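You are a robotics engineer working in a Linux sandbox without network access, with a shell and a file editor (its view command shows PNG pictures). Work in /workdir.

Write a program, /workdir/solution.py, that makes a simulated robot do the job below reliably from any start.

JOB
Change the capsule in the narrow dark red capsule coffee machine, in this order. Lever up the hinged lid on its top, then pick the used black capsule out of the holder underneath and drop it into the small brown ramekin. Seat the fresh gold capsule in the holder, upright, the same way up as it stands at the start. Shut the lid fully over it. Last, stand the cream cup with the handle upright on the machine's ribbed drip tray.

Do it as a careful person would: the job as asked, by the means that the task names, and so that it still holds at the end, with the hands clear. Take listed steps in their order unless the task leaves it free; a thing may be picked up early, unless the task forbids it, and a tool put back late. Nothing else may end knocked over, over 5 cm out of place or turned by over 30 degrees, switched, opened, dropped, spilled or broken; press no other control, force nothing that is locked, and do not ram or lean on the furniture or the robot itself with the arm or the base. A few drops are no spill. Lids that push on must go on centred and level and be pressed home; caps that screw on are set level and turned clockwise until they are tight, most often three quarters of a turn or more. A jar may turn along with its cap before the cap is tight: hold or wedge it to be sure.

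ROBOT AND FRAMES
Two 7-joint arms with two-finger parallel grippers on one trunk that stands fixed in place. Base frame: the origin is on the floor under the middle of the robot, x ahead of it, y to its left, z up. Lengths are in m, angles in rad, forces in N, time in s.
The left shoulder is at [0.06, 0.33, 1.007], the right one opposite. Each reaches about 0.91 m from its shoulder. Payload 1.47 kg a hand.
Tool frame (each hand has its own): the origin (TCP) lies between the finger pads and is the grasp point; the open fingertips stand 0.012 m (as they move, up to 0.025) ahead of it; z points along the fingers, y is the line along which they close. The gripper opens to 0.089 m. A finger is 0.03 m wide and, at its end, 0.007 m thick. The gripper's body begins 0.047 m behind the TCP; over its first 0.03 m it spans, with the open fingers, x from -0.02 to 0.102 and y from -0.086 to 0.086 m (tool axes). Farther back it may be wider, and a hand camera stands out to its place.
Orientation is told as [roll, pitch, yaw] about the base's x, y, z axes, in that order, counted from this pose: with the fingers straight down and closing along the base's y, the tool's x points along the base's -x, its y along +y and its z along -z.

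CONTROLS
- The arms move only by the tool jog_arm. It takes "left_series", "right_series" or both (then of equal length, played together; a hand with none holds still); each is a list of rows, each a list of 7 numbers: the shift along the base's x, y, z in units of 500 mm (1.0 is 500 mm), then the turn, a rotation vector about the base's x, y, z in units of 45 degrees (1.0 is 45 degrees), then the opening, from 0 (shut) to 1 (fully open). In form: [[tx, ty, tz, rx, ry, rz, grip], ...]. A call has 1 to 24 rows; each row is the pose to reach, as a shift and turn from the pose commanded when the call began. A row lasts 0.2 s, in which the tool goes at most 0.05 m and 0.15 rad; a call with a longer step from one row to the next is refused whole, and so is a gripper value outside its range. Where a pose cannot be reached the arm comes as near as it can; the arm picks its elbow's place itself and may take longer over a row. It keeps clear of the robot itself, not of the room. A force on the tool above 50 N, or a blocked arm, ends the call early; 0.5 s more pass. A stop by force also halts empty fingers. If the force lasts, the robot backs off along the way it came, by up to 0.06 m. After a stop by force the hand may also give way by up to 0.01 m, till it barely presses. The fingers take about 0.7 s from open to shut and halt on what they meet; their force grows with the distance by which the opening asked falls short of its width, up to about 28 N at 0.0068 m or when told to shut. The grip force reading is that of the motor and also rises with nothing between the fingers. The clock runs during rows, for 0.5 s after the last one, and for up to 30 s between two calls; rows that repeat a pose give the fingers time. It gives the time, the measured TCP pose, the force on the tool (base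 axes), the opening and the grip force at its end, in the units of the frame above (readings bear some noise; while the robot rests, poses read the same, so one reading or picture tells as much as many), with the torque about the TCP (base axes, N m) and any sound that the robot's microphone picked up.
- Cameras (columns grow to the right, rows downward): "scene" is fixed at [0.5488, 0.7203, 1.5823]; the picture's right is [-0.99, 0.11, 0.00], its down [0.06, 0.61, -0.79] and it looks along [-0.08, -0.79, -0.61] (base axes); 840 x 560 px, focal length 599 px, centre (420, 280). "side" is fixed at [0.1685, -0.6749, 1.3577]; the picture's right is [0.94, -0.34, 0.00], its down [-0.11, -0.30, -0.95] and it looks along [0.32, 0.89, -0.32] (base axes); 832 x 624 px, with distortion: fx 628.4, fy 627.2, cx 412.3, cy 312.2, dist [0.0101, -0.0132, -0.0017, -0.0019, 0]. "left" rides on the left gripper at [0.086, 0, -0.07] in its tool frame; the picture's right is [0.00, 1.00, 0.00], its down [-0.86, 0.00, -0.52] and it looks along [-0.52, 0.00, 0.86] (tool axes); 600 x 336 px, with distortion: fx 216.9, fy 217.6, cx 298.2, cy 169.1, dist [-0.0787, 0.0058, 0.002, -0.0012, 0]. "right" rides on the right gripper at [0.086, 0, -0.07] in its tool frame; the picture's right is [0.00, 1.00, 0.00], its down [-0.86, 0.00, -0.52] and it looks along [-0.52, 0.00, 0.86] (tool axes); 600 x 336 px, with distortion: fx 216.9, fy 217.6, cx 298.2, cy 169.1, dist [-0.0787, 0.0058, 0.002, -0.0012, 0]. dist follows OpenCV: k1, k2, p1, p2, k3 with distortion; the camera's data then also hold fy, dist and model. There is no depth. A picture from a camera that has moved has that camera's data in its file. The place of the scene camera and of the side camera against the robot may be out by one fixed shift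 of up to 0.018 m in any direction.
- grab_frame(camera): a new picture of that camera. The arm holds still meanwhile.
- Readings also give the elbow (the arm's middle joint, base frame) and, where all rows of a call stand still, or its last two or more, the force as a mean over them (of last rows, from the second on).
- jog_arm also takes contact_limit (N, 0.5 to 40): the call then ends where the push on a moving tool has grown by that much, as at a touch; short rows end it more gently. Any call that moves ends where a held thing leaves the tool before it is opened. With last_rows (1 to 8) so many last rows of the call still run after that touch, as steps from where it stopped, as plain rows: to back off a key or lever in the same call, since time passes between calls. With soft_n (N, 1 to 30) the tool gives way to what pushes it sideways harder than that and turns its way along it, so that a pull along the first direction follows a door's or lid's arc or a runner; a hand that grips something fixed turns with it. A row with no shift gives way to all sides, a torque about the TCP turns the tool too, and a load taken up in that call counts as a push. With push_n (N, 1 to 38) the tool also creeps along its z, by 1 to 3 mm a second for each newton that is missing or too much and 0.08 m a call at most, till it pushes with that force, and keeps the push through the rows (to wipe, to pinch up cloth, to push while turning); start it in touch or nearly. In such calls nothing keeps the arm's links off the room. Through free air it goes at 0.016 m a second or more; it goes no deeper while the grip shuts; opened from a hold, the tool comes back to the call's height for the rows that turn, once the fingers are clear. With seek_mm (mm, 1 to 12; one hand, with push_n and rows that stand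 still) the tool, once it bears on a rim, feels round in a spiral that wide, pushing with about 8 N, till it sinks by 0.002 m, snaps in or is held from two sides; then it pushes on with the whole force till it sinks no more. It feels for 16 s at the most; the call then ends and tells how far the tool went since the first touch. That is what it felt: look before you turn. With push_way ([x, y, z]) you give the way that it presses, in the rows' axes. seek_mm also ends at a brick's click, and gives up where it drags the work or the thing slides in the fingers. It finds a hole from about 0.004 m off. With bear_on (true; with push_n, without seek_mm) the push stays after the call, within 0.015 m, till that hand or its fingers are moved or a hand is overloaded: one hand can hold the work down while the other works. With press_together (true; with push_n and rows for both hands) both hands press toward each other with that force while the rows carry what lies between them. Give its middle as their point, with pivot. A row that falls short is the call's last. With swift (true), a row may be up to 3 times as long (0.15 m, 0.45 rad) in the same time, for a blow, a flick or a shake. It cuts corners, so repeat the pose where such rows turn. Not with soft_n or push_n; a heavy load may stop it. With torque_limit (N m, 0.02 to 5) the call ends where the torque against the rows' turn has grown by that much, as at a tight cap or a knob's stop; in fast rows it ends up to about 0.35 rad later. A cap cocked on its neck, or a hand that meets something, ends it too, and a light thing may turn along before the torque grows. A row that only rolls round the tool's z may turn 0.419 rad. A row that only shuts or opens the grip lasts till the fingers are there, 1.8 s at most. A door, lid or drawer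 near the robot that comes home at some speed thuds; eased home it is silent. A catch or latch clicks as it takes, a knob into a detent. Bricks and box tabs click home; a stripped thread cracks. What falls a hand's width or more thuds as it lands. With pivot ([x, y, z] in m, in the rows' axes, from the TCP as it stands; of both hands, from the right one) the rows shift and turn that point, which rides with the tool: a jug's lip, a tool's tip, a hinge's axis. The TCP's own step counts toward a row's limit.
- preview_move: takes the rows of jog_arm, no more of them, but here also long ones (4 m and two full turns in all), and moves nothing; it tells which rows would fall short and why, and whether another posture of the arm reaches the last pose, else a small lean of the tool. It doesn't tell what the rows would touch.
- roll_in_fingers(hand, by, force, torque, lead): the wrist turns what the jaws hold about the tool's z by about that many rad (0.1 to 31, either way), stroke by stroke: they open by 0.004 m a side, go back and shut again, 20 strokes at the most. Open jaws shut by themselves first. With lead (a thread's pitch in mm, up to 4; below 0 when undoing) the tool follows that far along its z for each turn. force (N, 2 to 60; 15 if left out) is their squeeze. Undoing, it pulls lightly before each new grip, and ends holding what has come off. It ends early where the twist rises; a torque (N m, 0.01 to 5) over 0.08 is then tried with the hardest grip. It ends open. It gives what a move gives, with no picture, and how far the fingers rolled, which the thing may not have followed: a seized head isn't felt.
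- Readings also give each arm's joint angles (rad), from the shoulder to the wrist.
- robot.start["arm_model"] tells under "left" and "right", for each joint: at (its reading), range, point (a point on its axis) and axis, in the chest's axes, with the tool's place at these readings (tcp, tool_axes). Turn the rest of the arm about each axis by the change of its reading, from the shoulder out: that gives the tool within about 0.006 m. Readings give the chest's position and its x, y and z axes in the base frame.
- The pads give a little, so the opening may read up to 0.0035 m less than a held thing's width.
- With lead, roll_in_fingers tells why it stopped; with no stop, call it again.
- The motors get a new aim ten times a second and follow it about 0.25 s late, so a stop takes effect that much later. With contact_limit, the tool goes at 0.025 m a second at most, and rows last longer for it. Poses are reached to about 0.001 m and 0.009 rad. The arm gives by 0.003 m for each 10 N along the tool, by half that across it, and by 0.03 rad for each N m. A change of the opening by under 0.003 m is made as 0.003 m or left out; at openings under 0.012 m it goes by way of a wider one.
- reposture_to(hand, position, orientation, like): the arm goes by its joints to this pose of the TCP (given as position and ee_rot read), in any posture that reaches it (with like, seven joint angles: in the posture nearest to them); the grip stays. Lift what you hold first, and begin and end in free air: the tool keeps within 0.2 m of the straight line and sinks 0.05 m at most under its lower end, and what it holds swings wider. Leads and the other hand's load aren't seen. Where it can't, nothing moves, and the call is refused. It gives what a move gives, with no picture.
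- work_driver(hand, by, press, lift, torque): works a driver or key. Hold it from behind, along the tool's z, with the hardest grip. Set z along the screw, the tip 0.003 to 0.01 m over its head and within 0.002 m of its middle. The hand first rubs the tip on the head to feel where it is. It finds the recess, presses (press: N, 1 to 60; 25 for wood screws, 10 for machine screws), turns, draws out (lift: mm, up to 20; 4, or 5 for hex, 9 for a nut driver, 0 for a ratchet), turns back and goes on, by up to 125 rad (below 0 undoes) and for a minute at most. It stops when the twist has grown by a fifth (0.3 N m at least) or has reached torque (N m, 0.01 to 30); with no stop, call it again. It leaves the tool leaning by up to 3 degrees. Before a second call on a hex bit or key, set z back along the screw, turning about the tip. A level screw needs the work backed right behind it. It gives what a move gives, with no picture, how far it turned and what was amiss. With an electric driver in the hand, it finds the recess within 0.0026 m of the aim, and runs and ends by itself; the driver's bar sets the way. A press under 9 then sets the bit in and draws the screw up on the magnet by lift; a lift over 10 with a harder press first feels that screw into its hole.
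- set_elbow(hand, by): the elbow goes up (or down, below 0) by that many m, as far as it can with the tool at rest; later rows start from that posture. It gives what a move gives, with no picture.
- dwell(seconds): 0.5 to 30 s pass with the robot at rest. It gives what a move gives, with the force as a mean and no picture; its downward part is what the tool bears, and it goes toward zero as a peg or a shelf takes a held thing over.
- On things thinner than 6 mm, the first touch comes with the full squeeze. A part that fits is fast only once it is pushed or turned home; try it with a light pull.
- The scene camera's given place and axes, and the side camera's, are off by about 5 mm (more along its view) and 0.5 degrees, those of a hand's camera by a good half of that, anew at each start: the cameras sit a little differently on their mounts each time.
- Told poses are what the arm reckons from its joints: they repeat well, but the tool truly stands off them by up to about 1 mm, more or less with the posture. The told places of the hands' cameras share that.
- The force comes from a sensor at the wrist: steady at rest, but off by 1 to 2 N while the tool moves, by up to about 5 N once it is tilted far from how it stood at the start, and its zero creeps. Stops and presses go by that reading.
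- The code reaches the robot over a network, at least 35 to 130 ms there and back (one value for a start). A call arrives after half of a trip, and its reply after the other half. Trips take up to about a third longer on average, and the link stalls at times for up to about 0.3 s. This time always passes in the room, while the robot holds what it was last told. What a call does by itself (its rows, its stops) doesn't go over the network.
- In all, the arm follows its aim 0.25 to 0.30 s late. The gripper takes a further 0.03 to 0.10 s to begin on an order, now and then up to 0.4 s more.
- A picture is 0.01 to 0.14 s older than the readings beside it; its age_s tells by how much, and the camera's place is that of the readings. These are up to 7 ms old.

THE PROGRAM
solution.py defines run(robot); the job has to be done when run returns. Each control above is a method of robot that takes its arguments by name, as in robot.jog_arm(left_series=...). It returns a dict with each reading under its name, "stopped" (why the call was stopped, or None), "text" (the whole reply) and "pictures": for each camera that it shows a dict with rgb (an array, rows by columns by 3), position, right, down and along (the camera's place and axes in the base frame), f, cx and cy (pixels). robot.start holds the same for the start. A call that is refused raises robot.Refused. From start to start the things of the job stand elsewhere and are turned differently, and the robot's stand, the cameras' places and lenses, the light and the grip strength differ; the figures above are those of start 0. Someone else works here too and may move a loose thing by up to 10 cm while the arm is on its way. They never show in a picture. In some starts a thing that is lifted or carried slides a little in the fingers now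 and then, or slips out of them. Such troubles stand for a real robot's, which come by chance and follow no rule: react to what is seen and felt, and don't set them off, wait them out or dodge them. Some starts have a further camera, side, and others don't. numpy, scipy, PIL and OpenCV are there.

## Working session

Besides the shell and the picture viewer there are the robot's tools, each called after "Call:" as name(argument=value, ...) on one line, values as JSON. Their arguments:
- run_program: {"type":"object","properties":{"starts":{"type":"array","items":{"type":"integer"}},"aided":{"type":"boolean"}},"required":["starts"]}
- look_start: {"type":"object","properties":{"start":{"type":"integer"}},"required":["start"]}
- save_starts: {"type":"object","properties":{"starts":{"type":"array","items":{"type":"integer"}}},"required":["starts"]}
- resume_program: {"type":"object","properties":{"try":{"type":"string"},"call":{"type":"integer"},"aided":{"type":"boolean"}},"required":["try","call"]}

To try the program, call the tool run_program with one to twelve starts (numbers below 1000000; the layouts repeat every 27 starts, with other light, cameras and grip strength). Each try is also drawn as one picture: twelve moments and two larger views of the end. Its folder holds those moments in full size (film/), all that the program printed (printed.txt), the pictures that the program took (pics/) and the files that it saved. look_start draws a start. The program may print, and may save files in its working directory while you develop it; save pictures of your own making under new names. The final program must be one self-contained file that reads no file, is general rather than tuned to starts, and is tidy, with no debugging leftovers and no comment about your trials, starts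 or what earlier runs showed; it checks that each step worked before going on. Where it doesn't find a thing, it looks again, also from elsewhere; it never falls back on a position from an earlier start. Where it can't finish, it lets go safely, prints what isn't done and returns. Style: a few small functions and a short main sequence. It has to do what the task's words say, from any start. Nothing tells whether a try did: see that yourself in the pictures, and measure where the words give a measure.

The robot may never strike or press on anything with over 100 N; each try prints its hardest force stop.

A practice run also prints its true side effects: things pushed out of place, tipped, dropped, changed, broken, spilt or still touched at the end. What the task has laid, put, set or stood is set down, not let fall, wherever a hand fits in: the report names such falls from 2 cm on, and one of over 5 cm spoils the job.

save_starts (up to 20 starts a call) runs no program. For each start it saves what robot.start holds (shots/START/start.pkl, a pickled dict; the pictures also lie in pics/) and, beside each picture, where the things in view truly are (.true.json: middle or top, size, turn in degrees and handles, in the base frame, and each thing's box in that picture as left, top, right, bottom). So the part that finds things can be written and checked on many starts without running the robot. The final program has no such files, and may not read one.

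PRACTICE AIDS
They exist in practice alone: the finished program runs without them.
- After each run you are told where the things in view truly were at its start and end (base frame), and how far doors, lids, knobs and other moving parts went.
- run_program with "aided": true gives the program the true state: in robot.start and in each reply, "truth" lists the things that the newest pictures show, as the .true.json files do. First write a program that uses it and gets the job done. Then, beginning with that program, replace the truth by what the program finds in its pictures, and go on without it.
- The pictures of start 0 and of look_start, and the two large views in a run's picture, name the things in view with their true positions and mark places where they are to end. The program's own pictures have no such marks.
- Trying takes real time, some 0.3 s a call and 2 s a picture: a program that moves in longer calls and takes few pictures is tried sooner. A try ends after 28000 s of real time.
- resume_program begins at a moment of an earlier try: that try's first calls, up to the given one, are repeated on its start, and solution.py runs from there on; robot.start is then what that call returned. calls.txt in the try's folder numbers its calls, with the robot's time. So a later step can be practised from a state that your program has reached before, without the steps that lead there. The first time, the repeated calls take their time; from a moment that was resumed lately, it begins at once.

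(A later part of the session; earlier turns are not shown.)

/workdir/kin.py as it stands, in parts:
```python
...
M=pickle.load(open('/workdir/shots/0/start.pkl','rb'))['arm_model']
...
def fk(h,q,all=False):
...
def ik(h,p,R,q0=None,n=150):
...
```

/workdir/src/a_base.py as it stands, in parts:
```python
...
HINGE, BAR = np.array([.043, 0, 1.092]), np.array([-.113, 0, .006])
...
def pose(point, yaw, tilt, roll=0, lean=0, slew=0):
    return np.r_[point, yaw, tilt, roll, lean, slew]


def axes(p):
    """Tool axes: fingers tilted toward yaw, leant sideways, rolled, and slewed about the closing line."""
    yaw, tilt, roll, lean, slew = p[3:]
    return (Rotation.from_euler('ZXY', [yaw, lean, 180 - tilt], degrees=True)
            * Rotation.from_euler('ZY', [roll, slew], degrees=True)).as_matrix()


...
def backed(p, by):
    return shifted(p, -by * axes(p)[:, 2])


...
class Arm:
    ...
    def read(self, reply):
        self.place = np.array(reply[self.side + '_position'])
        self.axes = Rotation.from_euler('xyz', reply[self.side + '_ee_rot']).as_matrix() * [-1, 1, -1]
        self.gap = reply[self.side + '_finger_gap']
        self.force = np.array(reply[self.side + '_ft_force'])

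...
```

Call:
run_program(starts=[16,23,12,8,7,5], aided=true)

```text
start 16: the program ran to its end; ended at 155 s after 86 calls; force stops 0; side effects: none; picture: runs/012_start16/film.png
truly, at the start (base frame, m): capsule machine lid middle [0.61, -0.412, 1.097], turned to -0.0 degrees (shut 0.0, open 80.0); ramekin middle [0.395, -0.421, 0.881], turned -108.0 degrees; coffee capsule middle [0.598, -0.194, 0.877], turned 135.0 degrees; capsule holder top [0.619, -0.421, 1.065], turned -135.0 degrees; breakfast cup middle [0.165, -0.546, 0.898], turned -58.0 degrees; capsule machine drip tray top [0.61, -0.412, 0.88], turned -135.0 degrees
truly, at the end (base frame, m): capsule machine lid middle [0.613, -0.412, 1.097], turned to -0.0 degrees (shut 0.0, open 80.0); ramekin middle [0.395, -0.421, 0.881], turned -108.0 degrees; coffee capsule middle [0.598, -0.194, 0.877], turned 135.0 degrees; capsule holder top [0.621, -0.42, 1.065], turned -135.0 degrees; breakfast cup middle [0.165, -0.546, 0.898], turned -58.0 degrees; capsule machine drip tray top [0.612, -0.411, 0.88], turned -135.0 degrees
truly, parts that move: capsule machine lid turns from 0 (shut) to 80 (open) degrees: -0 at the start, -0 to 0.1 on the way, -0 at the end; long coffee button slides from 0 (shut) to 3 (open) mm: -0 at the start, -0 to -0 on the way, -0 at the end; espresso button slides from 0 (shut) to 3 (open) mm: -0 at the start, -0 to -0 on the way, -0 at the end; blender speed dial turns from 0 (shut) to 120 (open) degrees: 0 at the start, 0 to 0 on the way, 0 at the end; blender drive turns from 0 (shut) to 180 (open) degrees: 0 at the start, 0 to 0 on the way, 0 at the end; candle drawer slides from 0 (shut) to 328 (open) mm: 0 at the start, 0 to 0 on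 the way, 0 at the end; coffee machine switch turns from -7 (shut) to 7 (open) degrees: -7 at the start, -7 to -7 on the way, -7 at the end
23 open_lid the catch of the lid does not give
51 open_lid the catch of the lid does not give
79 open_lid the catch of the lid does not give
Not done: open_lid
calls 86 previews 3 real 405

start 23: the program ran to its end; ended at 134 s after 89 calls; force stops 0; side effects: none; picture: runs/012_start23/film.png
truly, at the start (base frame, m): capsule machine lid middle [0.723, 0.09, 1.097], turned to -0.0 degrees (shut 0.0, open 80.0); ramekin middle [0.756, -0.042, 0.881], turned -155.0 degrees; coffee capsule middle [0.56, 0.235, 0.877], turned 180.0 degrees; capsule holder top [0.735, 0.09, 1.065], turned -90.0 degrees; breakfast cup middle [0.517, -0.179, 0.898], turned 165.0 degrees; capsule machine drip tray top [0.722, 0.09, 0.88], turned -90.0 degrees
truly, at the end (base frame, m): capsule machine lid middle [0.723, 0.091, 1.097], turned to -0.0 degrees (shut 0.0, open 80.0); coffee capsule middle [0.764, -0.045, 0.877], turned -179.0 degrees; ramekin middle [0.756, -0.042, 0.881], turned -155.0 degrees; coffee capsule middle [0.736, 0.091, 1.078], turned -180.0 degrees; capsule holder top [0.735, 0.091, 1.065], turned -90.0 degrees; breakfast cup middle [0.517, -0.179, 0.898], turned 165.0 degrees; capsule machine drip tray top [0.722, 0.091, 0.88], turned -90.0 degrees; capsule dish middle [0.6, 0.24, 0.871], turned 180.0 degrees
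truly, parts that move: capsule machine lid turns from 0 (shut) to 80 (open) degrees: -0 at the start, -0 to 80 on the way, -0 at the end; capsule machine power switch turns from 0 (shut) to 50 (open) degrees: 0 at the start, 0 to 0.1 on the way, 0.1 at the end; espresso button slides from 0 (shut) to 3 (open) mm: -0 at the start, -0 to -0 on the way, -0 at the end; long coffee button slides from 0 (shut) to 3 (open) mm: -0 at the start, -0 to -0 on the way, -0 at the end; blender speed dial turns from 0 (shut) to 120 (open) degrees: 0 at the start, 0 to 0 on the way, 0 at the end; blender drive turns from 0 (shut) to 180 (open) degrees: 0 at the start, 0 to 0 on the way, 0 at the end; candle drawer slides from 0 (shut) to 328 (open) mm: 0 at the start, 0 to 0 on the way, 0 at the end; coffee machine switch turns from -7 (shut) to 7 (open) degrees: -7 at the start, -7 to -7 on the way, -7 at the end
85 shut_lid the left arm was stopped on its way (fell short)
let_go the left arm was stopped on its way (fell short)
calls 89 previews 3 real 310

start 12: the program ran to its end; ended at 253 s after 190 calls; force stops 0; side effects: none; picture: runs/012_start12/film.png
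truly, at the start (base frame, m): capsule machine lid middle [0.673, 0.04, 1.097], turned to -0.0 degrees (shut 0.0, open 80.0); ramekin middle [0.588, -0.124, 0.881], turned 103.0 degrees; coffee capsule middle [0.51, 0.185, 0.877], turned 180.0 degrees; capsule holder top [0.685, 0.04, 1.065], turned -90.0 degrees; breakfast cup middle [0.459, -0.128, 0.898], turned -110.0 degrees; capsule machine drip tray top [0.672, 0.04, 0.88], turned -90.0 degrees
truly, at the end (base frame, m): capsule machine lid middle [0.674, 0.04, 1.097], turned to -0.0 degrees (shut 0.0, open 80.0); coffee capsule middle [0.581, -0.127, 0.877], turned -173.0 degrees; ramekin middle [0.588, -0.124, 0.881], turned 103.0 degrees; coffee capsule middle [0.686, 0.039, 1.078], turned 178.0 degrees; capsule holder top [0.686, 0.04, 1.065], turned -90.0 degrees; breakfast cup middle [0.483, -0.091, 0.898], turned -169.0 degrees; capsule machine drip tray top [0.673, 0.04, 0.88], turned -90.0 degrees; blender lid middle [0.77, 0.34, 1.222], turned -90.0 degrees
truly, parts that move: capsule machine lid turns from 0 (shut) to 80 (open) degrees: -0 at the start, -0 to 79.1 on the way, -0 at the end; capsule machine power switch turns from 0 (shut) to 50 (open) degrees: 0 at the start, 0 to 0.1 on the way, 0.1 at the end; long coffee button slides from 0 (shut) to 3 (open) mm: -0 at the start, -0 to -0 on the way, -0 at the end; espresso button slides from 0 (shut) to 3 (open) mm: -0 at the start, -0 to -0 on the way, -0 at the end; blender speed dial turns from 0 (shut) to 120 (open) degrees: 0 at the start, 0 to 0 on the way, 0 at the end; blender drive turns from 0 (shut) to 180 (open) degrees: 0 at the start, 0 to 0 on the way, 0 at the end; candle drawer slides from 0 (shut) to 328 (open) mm: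 0 at the start, 0 to 0 on the way, 0 at the end; coffee machine switch turns from -7 (shut) to 7 (open) degrees: -7 at the start, -7 to -7 on the way, -7 at the end
127 serve_cup the cup could not be brought to the tray
139 serve_cup the cup has moved
187 serve_cup the cup could not be brought to the tray
Not done: serve_cup
calls 190 previews 17 real 636

start 8: the program ran to its end; ended at 153 s after 124 calls; force stops 0; side effects: none; picture: runs/012_start8/film.png
truly, at the start (base frame, m): capsule machine lid middle [0.673, 0.09, 1.097], turned to -0.0 degrees (shut 0.0, open 80.0); ramekin middle [0.53, 0.031, 0.881], turned -100.0 degrees; coffee capsule middle [0.51, 0.235, 0.877], turned 180.0 degrees; capsule holder top [0.685, 0.09, 1.065], turned -90.0 degrees; breakfast cup middle [0.505, -0.27, 0.898], turned 129.0 degrees; capsule machine drip tray top [0.672, 0.09, 0.88], turned -90.0 degrees
truly, at the end (base frame, m): capsule machine lid middle [0.674, 0.091, 1.097], turned to -0.0 degrees (shut 0.0, open 80.0); coffee capsule middle [0.52, 0.032, 0.877], turned 178.0 degrees; ramekin middle [0.53, 0.031, 0.881], turned -100.0 degrees; coffee capsule middle [0.686, 0.091, 1.078], turned 176.0 degrees; capsule holder top [0.686, 0.091, 1.065], turned -90.0 degrees; breakfast cup middle [0.505, -0.27, 0.898], turned 129.0 degrees; capsule machine drip tray top [0.673, 0.091, 0.88], turned -90.0 degrees; capsule dish middle [0.55, 0.24, 0.871], turned 180.0 degrees
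truly, parts that move: capsule machine lid turns from 0 (shut) to 80 (open) degrees: -0 at the start, -0 to 79.8 on the way, -0 at the end; capsule machine power switch turns from 0 (shut) to 50 (open) degrees: 0 at the start, 0 to 0.1 on the way, 0.1 at the end; long coffee button slides from 0 (shut) to 3 (open) mm: -0 at the start, -0 to -0 on the way, -0 at the end; espresso button slides from 0 (shut) to 3 (open) mm: -0 at the start, -0 to -0 on the way, -0 at the end; blender speed dial turns from 0 (shut) to 120 (open) degrees: 0 at the start, 0 to 0 on the way, 0 at the end; blender drive turns from 0 (shut) to 180 (open) degrees: 0 at the start, 0 to 0 on the way, 0 at the end; candle drawer slides from 0 (shut) to 328 (open) mm: 0 at the start, 0 to 0 on the way, 0 at the end; coffee machine switch turns from -7 (shut) to 7 (open) degrees: -7 at the start, -7 to -7 on the way, -7 at the end
55 seat_fresh_capsule the left arm was stopped on its way (stopped in row 4 (left hand): the held thing left the tool; the commanded pose is now the measured one)
103 serve_cup no way to carry the cup
112 serve_cup no way to carry the cup
121 serve_cup no way to carry the cup
Not done: serve_cup
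calls 124 previews 7 real 348

start 7: the program ran to its end; ended at 158 s after 87 calls; force stops 0; side effects: none; picture: runs/012_start7/film.png
truly, at the start (base frame, m): capsule machine lid middle [0.673, 0.04, 1.097], turned to -0.0 degrees (shut 0.0, open 80.0); ramekin middle [0.57, -0.25, 0.881], turned -176.0 degrees; coffee capsule middle [0.51, 0.185, 0.877], turned 180.0 degrees; capsule holder top [0.685, 0.04, 1.065], turned -90.0 degrees; breakfast cup middle [0.443, -0.372, 0.898], turned 107.0 degrees; capsule machine drip tray top [0.672, 0.04, 0.88], turned -90.0 degrees
truly, at the end (base frame, m): capsule machine lid middle [0.676, 0.045, 1.097], turned to -0.0 degrees (shut 0.0, open 80.0); ramekin middle [0.57, -0.25, 0.881], turned -176.0 degrees; coffee capsule middle [0.51, 0.185, 0.877], turned 180.0 degrees; capsule holder top [0.688, 0.045, 1.065], turned -91.0 degrees; breakfast cup middle [0.443, -0.372, 0.898], turned 107.0 degrees; capsule machine drip tray top [0.675, 0.045, 0.88], turned -91.0 degrees; blender lid middle [0.77, 0.34, 1.222], turned -90.0 degrees
truly, parts that move: capsule machine lid turns from 0 (shut) to 80 (open) degrees: -0 at the start, -0 to 0.2 on the way, -0 at the end; espresso button slides from 0 (shut) to 3 (open) mm: -0 at the start, -0 to -0 on the way, -0 at the end; long coffee button slides from 0 (shut) to 3 (open) mm: -0 at the start, -0 to -0 on the way, -0 at the end; blender speed dial turns from 0 (shut) to 120 (open) degrees: 0 at the start, 0 to 0 on the way, 0 at the end; coffee machine lid turns from 0 (shut) to 100 (open) degrees: -0 at the start, -0 to -0 on the way, -0 at the end; candle drawer slides from 0 (shut) to 328 (open) mm: 0 at the start,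 0 to 0 on the way, 0 at the end; coffee machine switch turns from -7 (shut) to 7 (open) degrees: -7 at the start, -7 to -7 on the way, -7 at the end; capsule machine power switch turns from 0 (shut) to 50 (open) degrees: 0.1 at the start, 0.1 to 0.1 on the way, 0.1 at the end
23 open_lid the catch of the lid does not give
51 open_lid the catch of the lid does not give
80 open_lid the catch of the lid does not give
Not done: open_lid
calls 87 previews 3 real 392

start 5: the program ran to its end; ended at 67 s after 44 calls; force stops 0; side effects: capsule on the floor; picture: runs/012_start5/film.png
truly, at the start (base frame, m): capsule machine lid middle [0.723, 0.09, 1.097], turned to -0.0 degrees (shut 0.0, open 80.0); ramekin middle [0.53, 0.043, 0.881], turned 25.0 degrees; coffee capsule middle [0.56, 0.235, 0.877], turned 180.0 degrees; capsule holder top [0.735, 0.09, 1.065], turned -90.0 degrees; breakfast cup middle [0.602, -0.391, 0.898], turned -166.0 degrees; capsule machine drip tray top [0.722, 0.09, 0.88], turned -90.0 degrees
truly, at the end (base frame, m): capsule machine lid middle [0.774, 0.091, 1.147], turned to 79.6 degrees (shut 0.0, open 80.0); coffee capsule middle [0.231, -0.116, 0.012], turned -45.0 degrees; ramekin middle [0.53, 0.043, 0.881], turned 25.0 degrees; coffee capsule middle [0.56, 0.235, 0.877], turned 180.0 degrees; capsule holder top [0.736, 0.091, 1.065], turned -90.0 degrees; breakfast cup middle [0.602, -0.391, 0.898], turned -166.0 degrees; capsule machine drip tray top [0.723, 0.091, 0.88], turned -90.0 degrees
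truly, parts that move: capsule machine lid turns from 0 (shut) to 80 (open) degrees: -0 at the start, -0 to 79.6 on the way, 79.6 at the end; capsule machine power switch turns from 0 (shut) to 50 (open) degrees: 0 at the start, 0 to 0.1 on the way, 0.1 at the end; espresso button slides from 0 (shut) to 3 (open) mm: -0 at the start, -0 to -0 on the way, -0 at the end; long coffee button slides from 0 (shut) to 3 (open) mm: -0 at the start, -0 to -0 on the way, -0 at the end; blender speed dial turns from 0 (shut) to 120 (open) degrees: 0 at the start, 0 to 0 on the way, 0 at the end; blender drive turns from 0 (shut) to 180 (open) degrees: 0 at the start, 0 to 0 on the way, 0 at the end; candle drawer slides from 0 (shut) to 328 (open) mm: 0 at the start, 0 to 0 on the way, 0 at the end; coffee machine switch turns from -7 (shut) to 7 (open) degrees: -7 at the start, -7 to -7 on the way, -7 at the end
35 remove_used_capsule the left arm was stopped on its way (stopped in row 4 (left hand): the held thing left the tool; the commanded pose is now the measured one)
used fell {'name': 'coffee capsule', 'centre': [0.56, 0.235, 0.877], 'size': [0.037, 0.035, 0.027], 'yaw': 180.0, 'tilt': 0, 'foot_top_z': [0.864, 0.891]}
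42 seat_fresh_capsule gold lies {'name': 'coffee capsule', 'centre': [0.231, -0.116, 0.012], 'size': [0.037, 0.035, 0.027], 'yaw': -45.0, 'tilt': 109, 'foot_top_z': [-0.014
43 seat_fresh_capsule gold lies {'name': 'coffee capsule', 'centre': [0.231, -0.116, 0.012], 'size': [0.037, 0.035, 0.027], 'yaw': -45.0, 'tilt': 109, 'foot_top_z': [-0.014
44 seat_fresh_capsule gold lies {'name': 'coffee capsule', 'centre': [0.231, -0.116, 0.012], 'size': [0.037, 0.035, 0.027], 'yaw': -45.0, 'tilt': 109, 'foot_top_z': [-0.014
Not done: seat_fresh_capsule
calls 44 previews 1 real 158
```

```bash
cd /workdir && L(){ sed -n "$2p" runs/$1/log.txt | cut -c1-250; echo; }; L 012_start16 15,23; L 012_start7 14,23; L 012_start5 31,38; L 012_start8 50,57;  L 012_start23 83,89
```

```text
15 29.1 jog l pinch_bar<open_lid [ 0.5655 -0.3609  1.1001] F [ 0.2 -0.7 -0.9] o 30 g 0.0323 q [ 0.5  1.   0.9  1.1  0.1 -0.1 -2.4]   
16 30.3 jog l fingers<pinch_bar [ 0.5658 -0.3607  1.1003] F [ 1.7 -3.1  0. ] o 30 g 0.0099 q [ 0.4  1.   0.9  1.1  0.1 -0.1 -2.4]   
17 31.1 jog l release_catch<open_lid [ 0.5659 -0.3607  1.1005] F [-1.2  2.1 -4.5] o 30 g 0.0099 q [ 0.5  1.   0.9  1.1  0.1 -0.1 -2.4]   ne lid0.0
18 31.9 jog l release_catch<open_lid [ 0.5661 -0.3607  1.1005] F [  1.4  -0.5 -14.4] o 31 g 0.0099 q [ 0.5  1.   0.9  1.1  0.1 -0.1 -2.4]   ne lid0.1
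19 32.8 jog l release_catch<open_lid [ 0.5665 -0.3608  1.1007] F [ -2.1   6.3 -20.2] o 30 g 0.0099 q [ 0.5  1.   0.9  1.1  0.1 -0.1 -2.3]   
20 33.6 jog l release_catch<open_lid [ 0.5665 -0.3608  1.1007] F [  1.7  -1.7 -19.4] o 31 g 0.0099 q [ 0.5  1.   0.9  1.1  0.1 -0.1 -2.3]   
21 34.4 jog l release_catch<open_lid [ 0.5666 -0.3608  1.1008] F [ -1.5   2.3 -19.8] o 30 g 0.0099 q [ 0.5  1.   0.9  1.1  0.1 -0.  -2.3]   
22 35.2 jog l release_catch<open_lid [ 0.5666 -0.3607  1.101 ] F [ -1.7   1.6 -19.8] o 30 g 0.0099 q [ 0.5  1.   0.9  1.1  0.1 -0.  -2.3]   
23 36.5 jog l release_catch<open_lid [ 0.5667 -0.3607  1.1008] F [ 1.7 -1.7 -9.5] o 30 g 0.0099 q [ 0.5  1.   0.9  1.1  0.1 -0.  -2.3] STOP 1 (left hand): the arm was blocked  ne lid0.0

14 28.8 jog l pinch_bar<open_lid [0.5729 0.0599 1.1072] F [ 0.1 -1.1  0.3] o 31 g 0.0321 q [-0.1 -0.   0.6  2.5  0.2 -0.7 -1.6]   
15 30.9 jog l pinch_bar<open_lid [0.604  0.0449 1.1009] F [ 0.1 -0.5  0.5] o 31 g 0.0321 q [-0.   0.1  0.6  2.4  0.2 -0.7 -1.7]   
16 32.1 jog l fingers<pinch_bar [0.6045 0.0456 1.0996] F [ 0.5 -0.1  0.1] o 31 g 0.01 q [-0.   0.1  0.6  2.4  0.2 -0.7 -1.7]   ne lid0.0
17 32.9 jog l release_catch<open_lid [0.6045 0.0456 1.0999] F [-1.3  0.6 -9.1] o 30 g 0.01 q [-0.   0.1  0.6  2.4  0.2 -0.7 -1.7]   ne lid0.1
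18 33.8 jog l release_catch<open_lid [0.6046 0.0458 1.1001] F [  3.2  -1.2 -17.3] o 31 g 0.01 q [-0.   0.1  0.6  2.4  0.2 -0.7 -1.7]   
19 34.6 jog l release_catch<open_lid [0.605  0.0461 1.1005] F [  1.8   1.6 -23.3] o 31 g 0.01 q [-0.   0.1  0.6  2.4  0.2 -0.7 -1.7]   
20 35.4 jog l release_catch<open_lid [0.6052 0.0468 1.1007] F [  1.8   0.8 -26.5] o 29 g 0.01 q [-0.   0.1  0.6  2.4  0.2 -0.7 -1.7]   holder[0.686,0.041,1.065]//-90.0
21 36.3 jog l release_catch<open_lid [0.6053 0.0471 1.1008] F [  5.   -1.3 -27.5] o 30 g 0.01 q [-0.   0.1  0.6  2.4  0.2 -0.6 -1.7]   ne lid0.2
22 37.1 jog l release_catch<open_lid [0.6053 0.0473 1.1009] F [  4.5   0.4 -26.8] o 30 g 0.01 q [-0.   0.1  0.6  2.3  0.2 -0.6 -1.7]   
23 38.4 jog l release_catch<open_lid [0.6053 0.0474 1.1007] F [ 2.5  1.3 -3.3] o 29 g 0.01 q [-0.   0.1  0.6  2.3  0.2 -0.6 -1.7] STOP 1 (left hand): the arm was blocked  ne lid0.0

31 57.0 jog l touch<take_used_capsule [0.7343 0.0914 1.1071] F [0.5 0.4 1.1] o 0 g 0.0403 q [-0.3  0.8  1.2  1.1 -1.1  1.3 -2.3] STOP 7 (left hand): touch  
32 57.8 jog l take_used_capsule<remove_used_capsule [0.7345 0.0912 1.1078] F [0.9 0.3 0.8] o 0 g 0.0403 q [-0.2  0.8  1.2  1.1 -1.1  1.3 -2.4]   
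33 59.0 jog l fingers<take_used_capsule [0.7343 0.091  1.1076] F [0.7 0.3 0.9] o 0 g 0.0248 q [-0.2  0.8  1.2  1.1 -1.1  1.3 -2.4]   used[0.736,0.091,1.079]/0/180.0
34 60.2 jog l take_used_capsule<remove_used_capsule [0.7345 0.0904 1.137 ] F [0.6 0.4 0.6] o 0 g 0.0248 q [-0.2  0.8  1.2  1.  -1.1  1.4 -2.4]   used[0.737,0.09,1.108]/0/180.0
35 61.7 jog l take_used_capsule<remove_used_capsule [0.5948 0.0915 1.1414] F [1.1 0.1 0.2] o 0 g 0.0 q [-0.9  0.5  1.7  1.7 -0.9  1.2 -2.2] STOP 4 (left hand): the held thing left the tool ['heard: thud'] 
36 62.5 jog l fingers<let_go [0.5952 0.0916 1.1415] F [0.6 0.3 0.6] o 0 g 0.036 q [-0.9  0.5  1.7  1.7 -0.9  1.2 -2.2]  ['heard: thud'] gold[0.405,0.187,0.022]/67/-73.0 used[0.56,0.235,0.877]/0/180.0
37 63.9 jog l let_go [0.5694 0.0908 1.1847] F [0.6 0.2 0.5] o 1 g 0.036 q [-0.9  0.4  1.8  1.6 -0.8  1.3 -2.2]   gold[0.231,-0.116,0.012]/109/-45.0
38 66.3 jog l withdraw<let_go [0.3296 0.2807 1.2496] F [0.  0.2 0.3] o 0 g 0.036 q [-1.5  0.8  2.6  1.6 -0.5  2.2 -2. ]   

50 pic left find_fresh_capsule<take_fresh_capsule 
51 72.8 jog l take_fresh_capsule<seat_fresh_capsule [0.5086 0.2361 0.9259] F [-0.5  0.2  0.7] o 0 g 0.04 q [ 1.6 -0.9 -1.2  2.5 -1.4  0.9 -2. ]   
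52 pic left find_fresh_capsule<take_fresh_capsule 
53 74.6 jog l touch<take_fresh_capsule [0.5087 0.236  0.905 ] F [-0.3  0.1  0.8] o 0 g 0.04 q [ 1.6 -0.9 -1.3  2.5 -1.5  0.9 -1.9]   
54 75.6 jog l fingers<take_fresh_capsule [0.5087 0.236  0.9051] F [-0.3  0.4  1. ] o 0 g 0.0261 q [ 1.6 -0.9 -1.3  2.5 -1.5  0.9 -1.9]   gold[0.51,0.236,0.878]/0/179.0
55 77.3 jog l take_fresh_capsule<seat_fresh_capsule [0.5084 0.2365 0.9364] F [-0.5  0.1  0.7] o 0 g 0.0 q [ 1.6 -0.9 -1.2  2.5 -1.4  0.9 -2. ] STOP 4 (left hand): the held thing left the tool  gold[0.511,0.238,0.877]/0/172.0
56 78.6 jog l fingers<let_go [0.5084 0.2365 0.9363] F [-0.4  0.1  0.7] o 0 g 0.036 q [ 1.6 -0.9 -1.2  2.5 -1.4  0.9 -2. ]   
57 80.0 jog l let_go [0.4835 0.2381 0.98  ] F [-0.4  0.2  0.5] o 0 g 0.036 q [ 1.5 -0.9 -1.   2.5 -1.3  1.1 -2.1]   

83 127.6 jog l withdraw<shut_lid [0.4127 0.2303 1.2061] F [-0.1  0.3  0.5] o 1 g 0.0319 q [-1.5 -0.3  1.4  1.3 -2.8 -1.6  0.7]   
84 128.8 jog l withdraw<shut_lid [0.3914 0.2428 1.2179] F [-0.1  0.3  0.3] o 1 g 0.0319 q [-1.5 -0.1  1.6  1.2 -3.  -1.7  0.7]   
85 129.6 jog l withdraw<shut_lid [0.3901 0.2434 1.2178] F [-0.1  0.   0.4] o 1 g 0.0319 q [-1.5 -0.1  1.6  1.3 -3.1 -1.6  0.7]   
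86 131.0 jog l fingers<let_go [0.3902 0.2434 1.2177] F [0.2 0.3 0.3] o 1 g 0.0359 q [-1.5 -0.1  1.6  1.3 -3.1 -1.6  0.7]   
87 131.8 jog l let_go [0.3898 0.2442 1.2189] F [ 0.  -0.1  0.7] o 0 g 0.0359 q [-1.5 -0.1  1.6  1.3 -3.1 -1.7  0.7]   
88 132.8 jog l withdraw<let_go [0.3898 0.2442 1.2188] F [0.  0.  0.3] o 0 g 0.0359 q [-1.5 -0.1  1.6  1.3 -3.1 -1.7  0.7]   
89 133.7 jog l withdraw<let_go [0.3898 0.2441 1.2188] F [0.  0.  0.4] o 1 g 0.0359 q [-1.5 -0.1  1.6  1.3 -3.1 -1.7  0.7]   
```

```bash
cd /workdir
python3 - <<'EOF'
import kin,numpy as np
np.set_printoptions(precision=2,suppress=True,linewidth=200)
print(np.array(kin.M['left']['range']).T)
for n,q,F in [('s7',[-0,.1,.6,2.35,.2,-.62,-1.7],[4.5,.4,-27]),('s16',[.5,1,.9,1.1,.1,-.03,-2.3],[0,0,-19.8]),('s16a',[.6,.9,.6,1,.4,.2,-2.3],[-8,15.2,-17.7]),('r6',[-.98,-1.04,1.24,2.52,-.41,-.37,-.24],[0,1.8,-30])]:
    P,Q,pts,ax=kin.fk('left',q,True); print(n,P,'tau',np.cross(ax,P-pts)@F,'g/kg at hand',np.cross(ax,P-.14*Q[:,2]-pts)@[0,0,-9.8])
print(pts)
EOF
for s in 23 12 8 5; do grep release_catch runs/012_start$s/log.txt | cut -c1-160 | tail -3; grep -B1 click runs/012_start$s/log.txt | cut -c1-160; done
```

```text
[[-3.05 -2.02 -3.05 -0.05 -3.05 -1.66 -3.05]
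 [ 3.05  2.06  3.05  3.16  3.05  3.11  3.05]]
s7 [0.59 0.02 1.09] tau [-1.6  14.77 -2.41 13.68  1.48  6.78  0.  ] g/kg at hand [ 0.    4.05 -0.24  3.93  0.22  1.18  0.  ]
s16 [ 0.54 -0.38  1.12] tau [ 0.   15.11 -6.48  9.05  1.2   3.51  0.  ] g/kg at hand [ 0.    6.52 -2.41  3.49  0.56  0.84  0.  ]
s16a [ 0.57 -0.36  1.11] tau [-2.32 12.73 -4.59  9.94  0.4   3.2   0.  ] g/kg at hand [ 0.    6.93 -1.49  4.21  0.39  0.85  0.  ]
r6 [0.55 0.09 1.1 ] tau [-0.89  2.45 13.52 11.08 -4.52  2.56  0.  ] g/kg at hand [ 0.   -0.    3.62  2.56 -1.03  0.38  0.  ]
[[ 0.06  0.33  1.01]
 [ 0.06  0.33  1.01]
 [-0.08  0.12  1.16]
 [-0.03  0.1   1.17]
 [ 0.31  0.16  1.13]
 [ 0.31  0.16  1.13]
 [ 0.41  0.09  1.13]]
18 33.5 jog l release_catch<open_lid [0.6544 0.0958 1.1004] F [  1.4   0.1 -13.1] o 31 g 0.0101 q [ 0.4  0.2 -0.1  2.3 -0.3 -0.7 -1.3]   
19 34.3 jog l release_catch<open_lid [0.6548 0.0966 1.1005] F [  1.7   0.5 -18.6] o 30 g 0.0101 q [ 0.4  0.2 -0.1  2.2 -0.3 -0.7 -1.3]   ne lid0.2 holder[0.736,
20 35.2 jog l release_catch<open_lid [0.6575 0.0968 1.1263] F [ 7.3 -1.2 -0.1] o 30 g 0.0101 q [ 0.4  0.2 -0.1  2.2 -0.3 -0.7 -1.3]   ne lid13.6
78 116.9 jog l shut_lid [0.6549 0.0977 1.102 ] F [-4.   5.7 22.9] o 1 g 0.0101 q [-0.3  0.3  0.7  2.3 -0.1 -0.8 -1.7]   ne lid1.7
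79 117.7 jog l shut_lid [0.655  0.0976 1.0986] F [-5.4  7.2 22.6] o 1 g 0.0101 q [-0.3  0.3  0.7  2.3 -0.  -0.8 -1.7]  ['heard: click'] ne lid-0.0
18 32.2 jog l release_catch<open_lid [0.6045 0.0455 1.1013] F [-1.6  2.  -5.3] o 30 g 0.01 q [-0.1  0.1  0.7  2.3  0.2 -0.7 -1.7]   ne lid0.0
19 33.1 jog l release_catch<open_lid [0.6048 0.0456 1.1018] F [  1.4  -0.7 -17.4] o 31 g 0.01 q [-0.1  0.1  0.7  2.3  0.2 -0.7 -1.7]   ne lid0.1 holder[0.686,0.
20 33.9 jog l release_catch<open_lid [0.6077 0.0462 1.1232] F [ 4.6 -0.7  0.3] o 31 g 0.01 q [-0.1  0.1  0.7  2.3  0.2 -0.7 -1.7]   ne lid11.3
76 114.7 jog l shut_lid [0.6062 0.045  1.1038] F [-0.8  1.5 18.5] o 1 g 0.01 q [ 1.5  0.3 -1.1  2.4 -0.1 -0.8 -1.2]   ne lid1.7
77 115.5 jog l shut_lid [0.6057 0.0449 1.1005] F [-1.4  1.4 19.1] o 1 g 0.01 q [ 1.5  0.3 -1.1  2.4 -0.1 -0.8 -1.2]  ['heard: click'] ne lid-0.0
18 30.8 jog l release_catch<open_lid [0.6057 0.0959 1.1009] F [ -0.1   0.8 -16.5] o 29 g 0.0099 q [ 0.4  0.  -0.   2.4 -0.1 -0.7 -1.4]   ne lid0.1 holder[0.686,
19 31.6 jog l release_catch<open_lid [0.6058 0.0961 1.1011] F [ -0.2   2.5 -22.4] o 29 g 0.0099 q [ 0.4  0.  -0.   2.4 -0.1 -0.7 -1.4]   holder[0.686,0.091,1.06
20 32.4 jog l release_catch<open_lid [0.6101 0.0964 1.1291] F [5.4 0.7 1.3] o 29 g 0.0099 q [ 0.4  0.  -0.   2.4 -0.1 -0.7 -1.4]   ne lid14.9
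91 121.5 jog l shut_lid [0.6057 0.0961 1.1022] F [-3.1  2.3 29.1] o 0 g 0.0099 q [ 0.8  0.1 -0.4  2.4 -0.1 -0.9 -1.4]   ne lid1.6
92 122.3 jog l shut_lid [0.6056 0.0962 1.0989] F [-3.6  2.3 28.9] o 0 g 0.0099 q [ 0.8  0.1 -0.4  2.4 -0.1 -0.9 -1.4]  ['heard: click'] ne lid-0.0
18 32.0 jog l release_catch<open_lid [0.6552 0.0961 1.1012] F [  0.7   0.2 -16. ] o 30 g 0.0101 q [ 0.6  0.2 -0.3  2.2 -0.3 -0.7 -1.2]   ne lid0.1 holder[0.736,
19 32.9 jog l release_catch<open_lid [0.6553 0.0961 1.1015] F [  1.7   0.5 -21.6] o 30 g 0.0101 q [ 0.6  0.2 -0.3  2.2 -0.3 -0.7 -1.2]   ne lid0.2
20 33.7 jog l release_catch<open_lid [0.6588 0.0962 1.128 ] F [ 6.  -0.4  0.4] o 29 g 0.0101 q [ 0.6  0.2 -0.3  2.2 -0.3 -0.6 -1.2]   ne lid14.2
```

```bash
cd /workdir && cat > cap.py <<'EOF'
import kin,numpy as np,sys
sys.path.insert(0,'src'); from a_base import axes,pose,backed,HINGE,BAR
np.set_printoptions(precision=2,suppress=True,linewidth=200)
LIM=np.array([50,50,30,30,30,20,20.])
def grav(h,q):
    P,Q,pts,ax=kin.fk(h,q,True); z=Q[:,2]
    S,E,W=pts[1],pts[3],pts[5]
    ms=[(1,1.87,S+.44*(pts[2]-S)),(2,1.64,E),(3,1.73,E+.38*(W-E)),(4,1.32,E+.93*(W-E)),(5,1.33,P-.215*z+.15*(W-(P-.247*z))),(6,1.15,P-.11*z)]
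    g=np.zeros(7)
    for j,m,c in ms:
        for i in range(j+1): g[i]+=np.cross(ax[i],c-pts[i])@[0,0,-9.81*m]
    return g,np.cross(ax,P+.012*z-pts)@[0,0,-1.],E
def cap(h,q):
    g,j,E=grav(h,q); f=(LIM*np.sign(j)-g)/np.where(np.abs(j)<1e-6,1e-6,j); f=np.abs(f); return f.min(),int(f.argmin())+1,E
if __name__=='__main__':
    for n,q in [('s7 27',[-0,.1,.6,2.35,.2,-.62,-1.7]),('s16 19.8',[.5,1,.9,1.1,.1,-.03,-2.3]),('r6 >29',[-.98,-1.04,1.24,2.52,-.41,-.37,-.24]),('s8 >25',[.4,0,0,2.4,-.1,-.7,-1.4])]: print(n,cap('left',q),grav('left',q)[0])
    for hx,hy in[(.635,.14),(.685,.04),(.735,.04),(.735,.14)]:
      for tilt,slew in[(78,25),(60,25),(45,25),(60,0)]:
        p=backed(pose(np.array([hx,hy,0])+HINGE+BAR,0,tilt,-90,slew=slew),.012); out=[]
        for q1 in(-1.2,-.6,0,.4,1,1.6,2.2):
            q,e=kin.ik('left',p[:3],axes(p),[q1,-.3 if abs(q1-.4)>1 else .1,.4-q1,2.2,0,-.5 if tilt>70 else .2,-1.4]); c=cap('left',q)
            out.append(f"q1={q[0]:.1f} q6={q[5]:.1f} ez={c[2][2]:.2f} {c[0]:.0f}(J{c[1]})" if e<1e-3 else '-')
        print(hx,hy,tilt,slew,' | '.join(out))
EOF
python3 cap.py
```

```text
s7 27 (np.float64(0.0), 1, array([0.13, 0.3 , 1.29])) [ 0.   17.2  -1.01 14.31  0.46  2.29  0.  ]
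s16 19.8 (np.float64(0.0), 1, array([0.27, 0.17, 1.14])) [  0.    34.96 -10.56  13.03   1.23   1.63   0.  ]
r6 >29 (np.float64(0.0), 1, array([-0.03,  0.1 ,  1.17])) [ 0.   -8.99 14.4   9.64 -2.13  0.76  0.  ]
s8 >25 (np.float64(0.0), 1, array([0.11, 0.31, 1.3 ])) [ 0.   18.19 -0.   14.5  -0.17  2.16  0.  ]
0.635 0.14 78 25 q1=-0.7 q6=-0.8 ez=1.30 0(J1) | q1=-0.8 q6=-0.8 ez=1.30 0(J1) | q1=-0.1 q6=-0.8 ez=1.30 0(J1) | q1=0.3 q6=-0.8 ez=1.30 0(J1) | q1=1.0 q6=-0.7 ez=1.30 0(J1) | q1=1.3 q6=-0.7 ez=1.30 0(J1) | q1=1.3 q6=-0.7 ez=1.30 0(J1)
0.635 0.14 60 25 q1=1.0 q6=-0.2 ez=1.30 0(J1) | q1=-0.2 q6=0.2 ez=1.29 0(J1) | q1=0.7 q6=-0.1 ez=1.30 0(J1) | q1=1.0 q6=-0.2 ez=1.30 0(J1) | q1=0.9 q6=-0.2 ez=1.30 0(J1) | q1=0.9 q6=-0.2 ez=1.30 0(J1) | q1=0.9 q6=-0.2 ez=1.30 0(J1)
0.635 0.14 45 25 q1=-0.2 q6=0.4 ez=1.30 0(J1) | q1=-0.5 q6=0.5 ez=1.29 0(J1) | q1=0.0 q6=0.4 ez=1.30 0(J1) | q1=0.4 q6=0.3 ez=1.30 0(J1) | q1=1.0 q6=0.2 ez=1.29 0(J1) | q1=1.1 q6=0.3 ez=1.29 0(J1) | q1=1.1 q6=0.3 ez=1.29 0(J1)
0.635 0.14 60 0 q1=-0.6 q6=0.0 ez=1.27 0(J1) | q1=-0.6 q6=0.0 ez=1.27 0(J1) | q1=-0.3 q6=0.1 ez=1.29 0(J1) | q1=0.2 q6=0.3 ez=1.30 0(J1) | q1=0.9 q6=0.5 ez=1.30 0(J1) | q1=0.5 q6=0.4 ez=1.30 0(J1) | q1=1.1 q6=0.6 ez=1.29 0(J1)
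0.685 0.04 78 25 q1=-1.6 q6=-0.7 ez=1.29 0(J1) | q1=-0.3 q6=-0.7 ez=1.29 0(J1) | q1=0.1 q6=-0.7 ez=1.29 0(J1) | q1=0.5 q6=-0.7 ez=1.29 0(J1) | q1=1.1 q6=-0.7 ez=1.29 0(J1) | q1=1.6 q6=-0.7 ez=1.28 0(J1) | q1=2.7 q6=-0.7 ez=1.29 0(J1)
0.685 0.04 60 25 q1=-0.5 q6=-0.2 ez=1.30 0(J1) | q1=-0.6 q6=-0.2 ez=1.30 0(J1) | q1=0.5 q6=-0.2 ez=1.30 0(J1) | q1=0.7 q6=-0.2 ez=1.30 0(J1) | q1=1.1 q6=-0.2 ez=1.30 0(J1) | q1=1.3 q6=-0.2 ez=1.30 0(J1) | q1=1.4 q6=-0.2 ez=1.30 0(J1)
0.685 0.04 45 25 q1=-0.8 q6=0.3 ez=1.30 0(J1) | q1=-0.7 q6=0.3 ez=1.30 0(J1) | q1=-0.0 q6=0.2 ez=1.30 0(J1) | q1=0.4 q6=0.2 ez=1.30 0(J1) | q1=1.0 q6=0.2 ez=1.30 0(J1) | q1=1.7 q6=0.2 ez=1.30 0(J1) | q1=1.7 q6=0.2 ez=1.30 0(J1)
0.685 0.04 60 0 q1=-1.1 q6=0.2 ez=1.25 0(J1) | q1=-0.6 q6=0.5 ez=1.30 0(J1) | q1=0.2 q6=0.5 ez=1.30 0(J1) | q1=0.7 q6=0.5 ez=1.30 0(J1) | q1=1.3 q6=0.5 ez=1.30 0(J1) | q1=1.2 q6=0.5 ez=1.30 0(J1) | q1=2.1 q6=0.1 ez=1.26 0(J1)
0.735 0.04 78 25 q1=-1.9 q6=-0.7 ez=1.27 0(J1) | q1=-0.2 q6=-0.7 ez=1.27 0(J1) | q1=0.1 q6=-0.7 ez=1.28 0(J1) | q1=0.4 q6=-0.7 ez=1.28 0(J1) | q1=0.9 q6=-0.7 ez=1.28 0(J1) | q1=2.8 q6=-0.7 ez=1.27 0(J1) | q1=2.9 q6=-0.7 ez=1.27 0(J1)
0.735 0.04 60 25 q1=-2.5 q6=-0.1 ez=1.29 0(J1) | q1=-0.1 q6=-0.2 ez=1.29 0(J1) | q1=-0.1 q6=-0.2 ez=1.29 0(J1) | q1=-0.1 q6=-0.2 ez=1.29 0(J1) | q1=0.2 q6=-0.1 ez=1.29 0(J1) | q1=3.0 q6=-0.2 ez=1.29 0(J1) | q1=3.0 q6=-0.2 ez=1.29 0(J1)
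0.735 0.04 45 25 q1=-1.8 q6=0.3 ez=1.29 0(J1) | q1=-0.5 q6=0.2 ez=1.29 0(J1) | q1=-0.0 q6=0.2 ez=1.29 0(J1) | q1=0.3 q6=0.3 ez=1.29 0(J1) | q1=0.9 q6=0.3 ez=1.29 0(J1) | q1=2.6 q6=0.2 ez=1.29 0(J1) | q1=2.5 q6=0.2 ez=1.29 0(J1)
0.735 0.04 60 0 q1=-1.3 q6=0.1 ez=1.24 0(J1) | q1=-0.1 q6=0.6 ez=1.29 0(J1) | q1=0.4 q6=0.5 ez=1.29 0(J1) | q1=0.7 q6=0.4 ez=1.29 0(J1) | q1=1.5 q6=0.3 ez=1.29 0(J1) | q1=1.7 q6=0.2 ez=1.27 0(J1) | q1=2.9 q6=0.6 ez=1.29 0(J1)
0.735 0.14 78 25 q1=-2.0 q6=-0.8 ez=1.28 0(J1) | q1=-0.7 q6=-0.7 ez=1.28 0(J1) | q1=-0.2 q6=-0.7 ez=1.29 0(J1) | q1=0.2 q6=-0.7 ez=1.29 0(J1) | q1=0.7 q6=-0.8 ez=1.29 0(J1) | q1=2.3 q6=-0.7 ez=1.28 0(J1) | q1=2.3 q6=-0.7 ez=1.28 0(J1)
0.735 0.14 60 25 q1=-1.3 q6=-0.2 ez=1.29 0(J1) | q1=-1.2 q6=-0.1 ez=1.29 0(J1) | q1=-0.2 q6=0.1 ez=1.30 0(J1) | q1=0.3 q6=0.1 ez=1.30 0(J1) | q1=1.1 q6=0.1 ez=1.30 0(J1) | q1=1.9 q6=-0.2 ez=1.29 0(J1) | q1=1.9 q6=-0.2 ez=1.29 0(J1)
0.735 0.14 45 25 q1=-1.3 q6=0.3 ez=1.29 0(J1) | q1=-0.9 q6=0.4 ez=1.30 0(J1) | q1=-0.2 q6=0.4 ez=1.30 0(J1) | q1=0.2 q6=0.4 ez=1.30 0(J1) | q1=0.8 q6=0.4 ez=1.30 0(J1) | q1=1.9 q6=0.3 ez=1.29 0(J1) | q1=1.9 q6=0.3 ez=1.29 0(J1)
0.735 0.14 60 0 q1=-1.3 q6=0.0 ez=1.28 0(J1) | q1=-0.7 q6=0.3 ez=1.30 0(J1) | q1=0.1 q6=0.3 ez=1.30 0(J1) | q1=0.5 q6=0.3 ez=1.30 0(J1) | q1=1.2 q6=0.3 ez=1.30 0(J1) | q1=1.2 q6=0.3 ez=1.30 0(J1) | q1=1.9 q6=0.0 ez=1.28 0(J1)
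```

```bash
cd /workdir && python3 - <<'EOF'
s=open('cap.py').read()
s=s.replace("f=np.abs(f); return","f=np.abs(f); f[0]=999; f[np.abs(j)<.01]=999; return").replace("LIM=np.array([50,50,30,30,","LIM=np.array([50,50,28.3,28.3,")
s=s[:s.index("if __name__")]+'''
def swivel(h,q,p,R,dz):
    for _ in range(60):
        P,Q,pts,ax=kin.fk(h,q,True); J=np.vstack([np.cross(ax,P-pts).T,ax.T]); n=np.linalg.svd(J)[2][-1]
        dE=sum(np.cross(ax[i],pts[3]-pts[i])*n[i] for i in range(3)); side=np.cross([0,0,1],P-pts[1]); side/=np.linalg.norm(side)
        cur=(pts[3]-pts[1])@side; d=(dz-cur)/(dE@side+1e-9)
        if abs(dz-cur)<.003: return q
        q,e=kin.ik(h,p,R,q+n*np.clip(d,-.15,.15),n=5)
    return None
if __name__=='__main__':
    for hx,hy in[(.635,.14),(.685,.04),(.735,.04)]:
      for tilt,slew in[(90,25),(78,25),(60,25),(45,25),(78,0)]:
        p=backed(pose(np.array([hx,hy,0])+HINGE+BAR,0,tilt,-90,slew=slew),.012); out=[]
        q0,e=kin.ik('left',p[:3],axes(p),[.4,.1,0,2.2,0,-.5 if tilt>70 else .2,-1.4])
        for side in(-.15,0,.1,.17,.22,.26):
            q=swivel('left',q0,p[:3],axes(p),side)
            if q is None: out.append('-'); continue
            c=cap('left',q); out.append(f"{side} q6={q[5]:.1f} ez={c[2][2]:.2f} {c[0]:.0f}(J{c[1]})")
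        print(hx,hy,tilt,slew,' | '.join(out))
'''
open('cap.py','w').write(s)
EOF
python3 cap.py
```

```text
0.635 0.14 90 25 -0.15 q6=-1.3 ez=1.24 50(J4) | 0 q6=-1.1 ez=1.30 36(J4) | 0.1 q6=-1.1 ez=1.28 39(J4) | 0.17 q6=-1.1 ez=1.24 48(J4) | 0.22 q6=-1.1 ez=1.19 37(J3) | 0.26 q6=-1.2 ez=1.09 27(J3)
0.635 0.14 78 25 -0.15 q6=-1.1 ez=1.25 42(J4) | 0 q6=-0.8 ez=1.30 28(J4) | 0.1 q6=-0.7 ez=1.29 30(J4) | 0.17 q6=-0.8 ez=1.25 37(J4) | 0.22 q6=-1.0 ez=1.20 37(J3) | -
0.635 0.14 60 25 -0.15 q6=0.5 ez=1.26 25(J4) | 0 q6=-0.0 ez=1.30 21(J4) | - | - | - | -
0.635 0.14 45 25 -0.15 q6=0.8 ez=1.26 26(J4) | 0 q6=0.3 ez=1.30 19(J4) | 0.1 q6=0.3 ez=1.28 22(J4) | 0.17 q6=0.4 ez=1.25 28(J4) | 0.22 q6=0.6 ez=1.21 37(J3) | 0.26 q6=0.9 ez=1.15 26(J3)
0.635 0.14 78 0 -0.15 q6=-0.5 ez=1.26 37(J4) | 0 q6=-1.0 ez=1.30 36(J4) | 0.1 q6=-1.3 ez=1.26 50(J4) | 0.17 q6=-1.7 ez=1.16 38(J3) | - | -
0.685 0.04 90 25 -0.15 q6=-1.0 ez=1.23 45(J4) | 0 q6=-1.0 ez=1.28 32(J4) | 0.1 q6=-1.1 ez=1.25 39(J4) | 0.17 q6=-1.2 ez=1.20 37(J3) | - | -
0.685 0.04 78 25 -0.15 q6=-0.8 ez=1.24 39(J4) | 0 q6=-0.7 ez=1.29 27(J4) | 0.1 q6=-0.8 ez=1.27 33(J4) | 0.17 q6=-1.0 ez=1.21 36(J3) | - | -
0.685 0.04 60 25 - | - | - | - | - | -
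0.685 0.04 45 25 -0.15 q6=0.6 ez=1.26 28(J4) | 0 q6=0.2 ez=1.30 19(J4) | 0.1 q6=0.3 ez=1.28 22(J4) | 0.17 q6=0.5 ez=1.24 31(J4) | 0.22 q6=0.8 ez=1.19 24(J3) | -
0.685 0.04 78 0 -0.15 q6=-0.6 ez=1.25 38(J4) | 0 q6=-1.1 ez=1.26 37(J4) | 0.1 q6=-1.6 ez=1.17 49(J3) | - | - | -
0.735 0.04 90 25 -0.15 q6=-1.0 ez=1.20 39(J3) | 0 q6=-1.0 ez=1.26 30(J4) | 0.1 q6=-1.0 ez=1.23 37(J4) | 0.17 q6=-1.1 ez=1.17 30(J3) | - | -
0.735 0.04 78 25 -0.15 q6=-0.9 ez=1.21 38(J3) | 0 q6=-0.7 ez=1.28 25(J4) | 0.1 q6=-0.8 ez=1.25 32(J4) | 0.17 q6=-0.9 ez=1.19 29(J3) | - | -
0.735 0.04 60 25 -0.15 q6=0.4 ez=1.25 29(J4) | 0 q6=-0.1 ez=1.29 21(J4) | 0.1 q6=0.1 ez=1.27 24(J4) | 0.17 q6=0.4 ez=1.23 32(J4) | 0.22 q6=0.6 ez=1.18 21(J3) | -
0.735 0.04 45 25 -0.15 q6=0.7 ez=1.24 31(J4) | 0 q6=0.3 ez=1.29 19(J4) | 0.1 q6=0.3 ez=1.27 22(J4) | 0.17 q6=0.6 ez=1.23 33(J4) | 0.22 q6=0.8 ez=1.16 19(J3) | -
0.735 0.04 78 0 -0.15 q6=-0.5 ez=1.23 35(J4) | 0 q6=-1.0 ez=1.24 35(J4) | - | - | - | -
```

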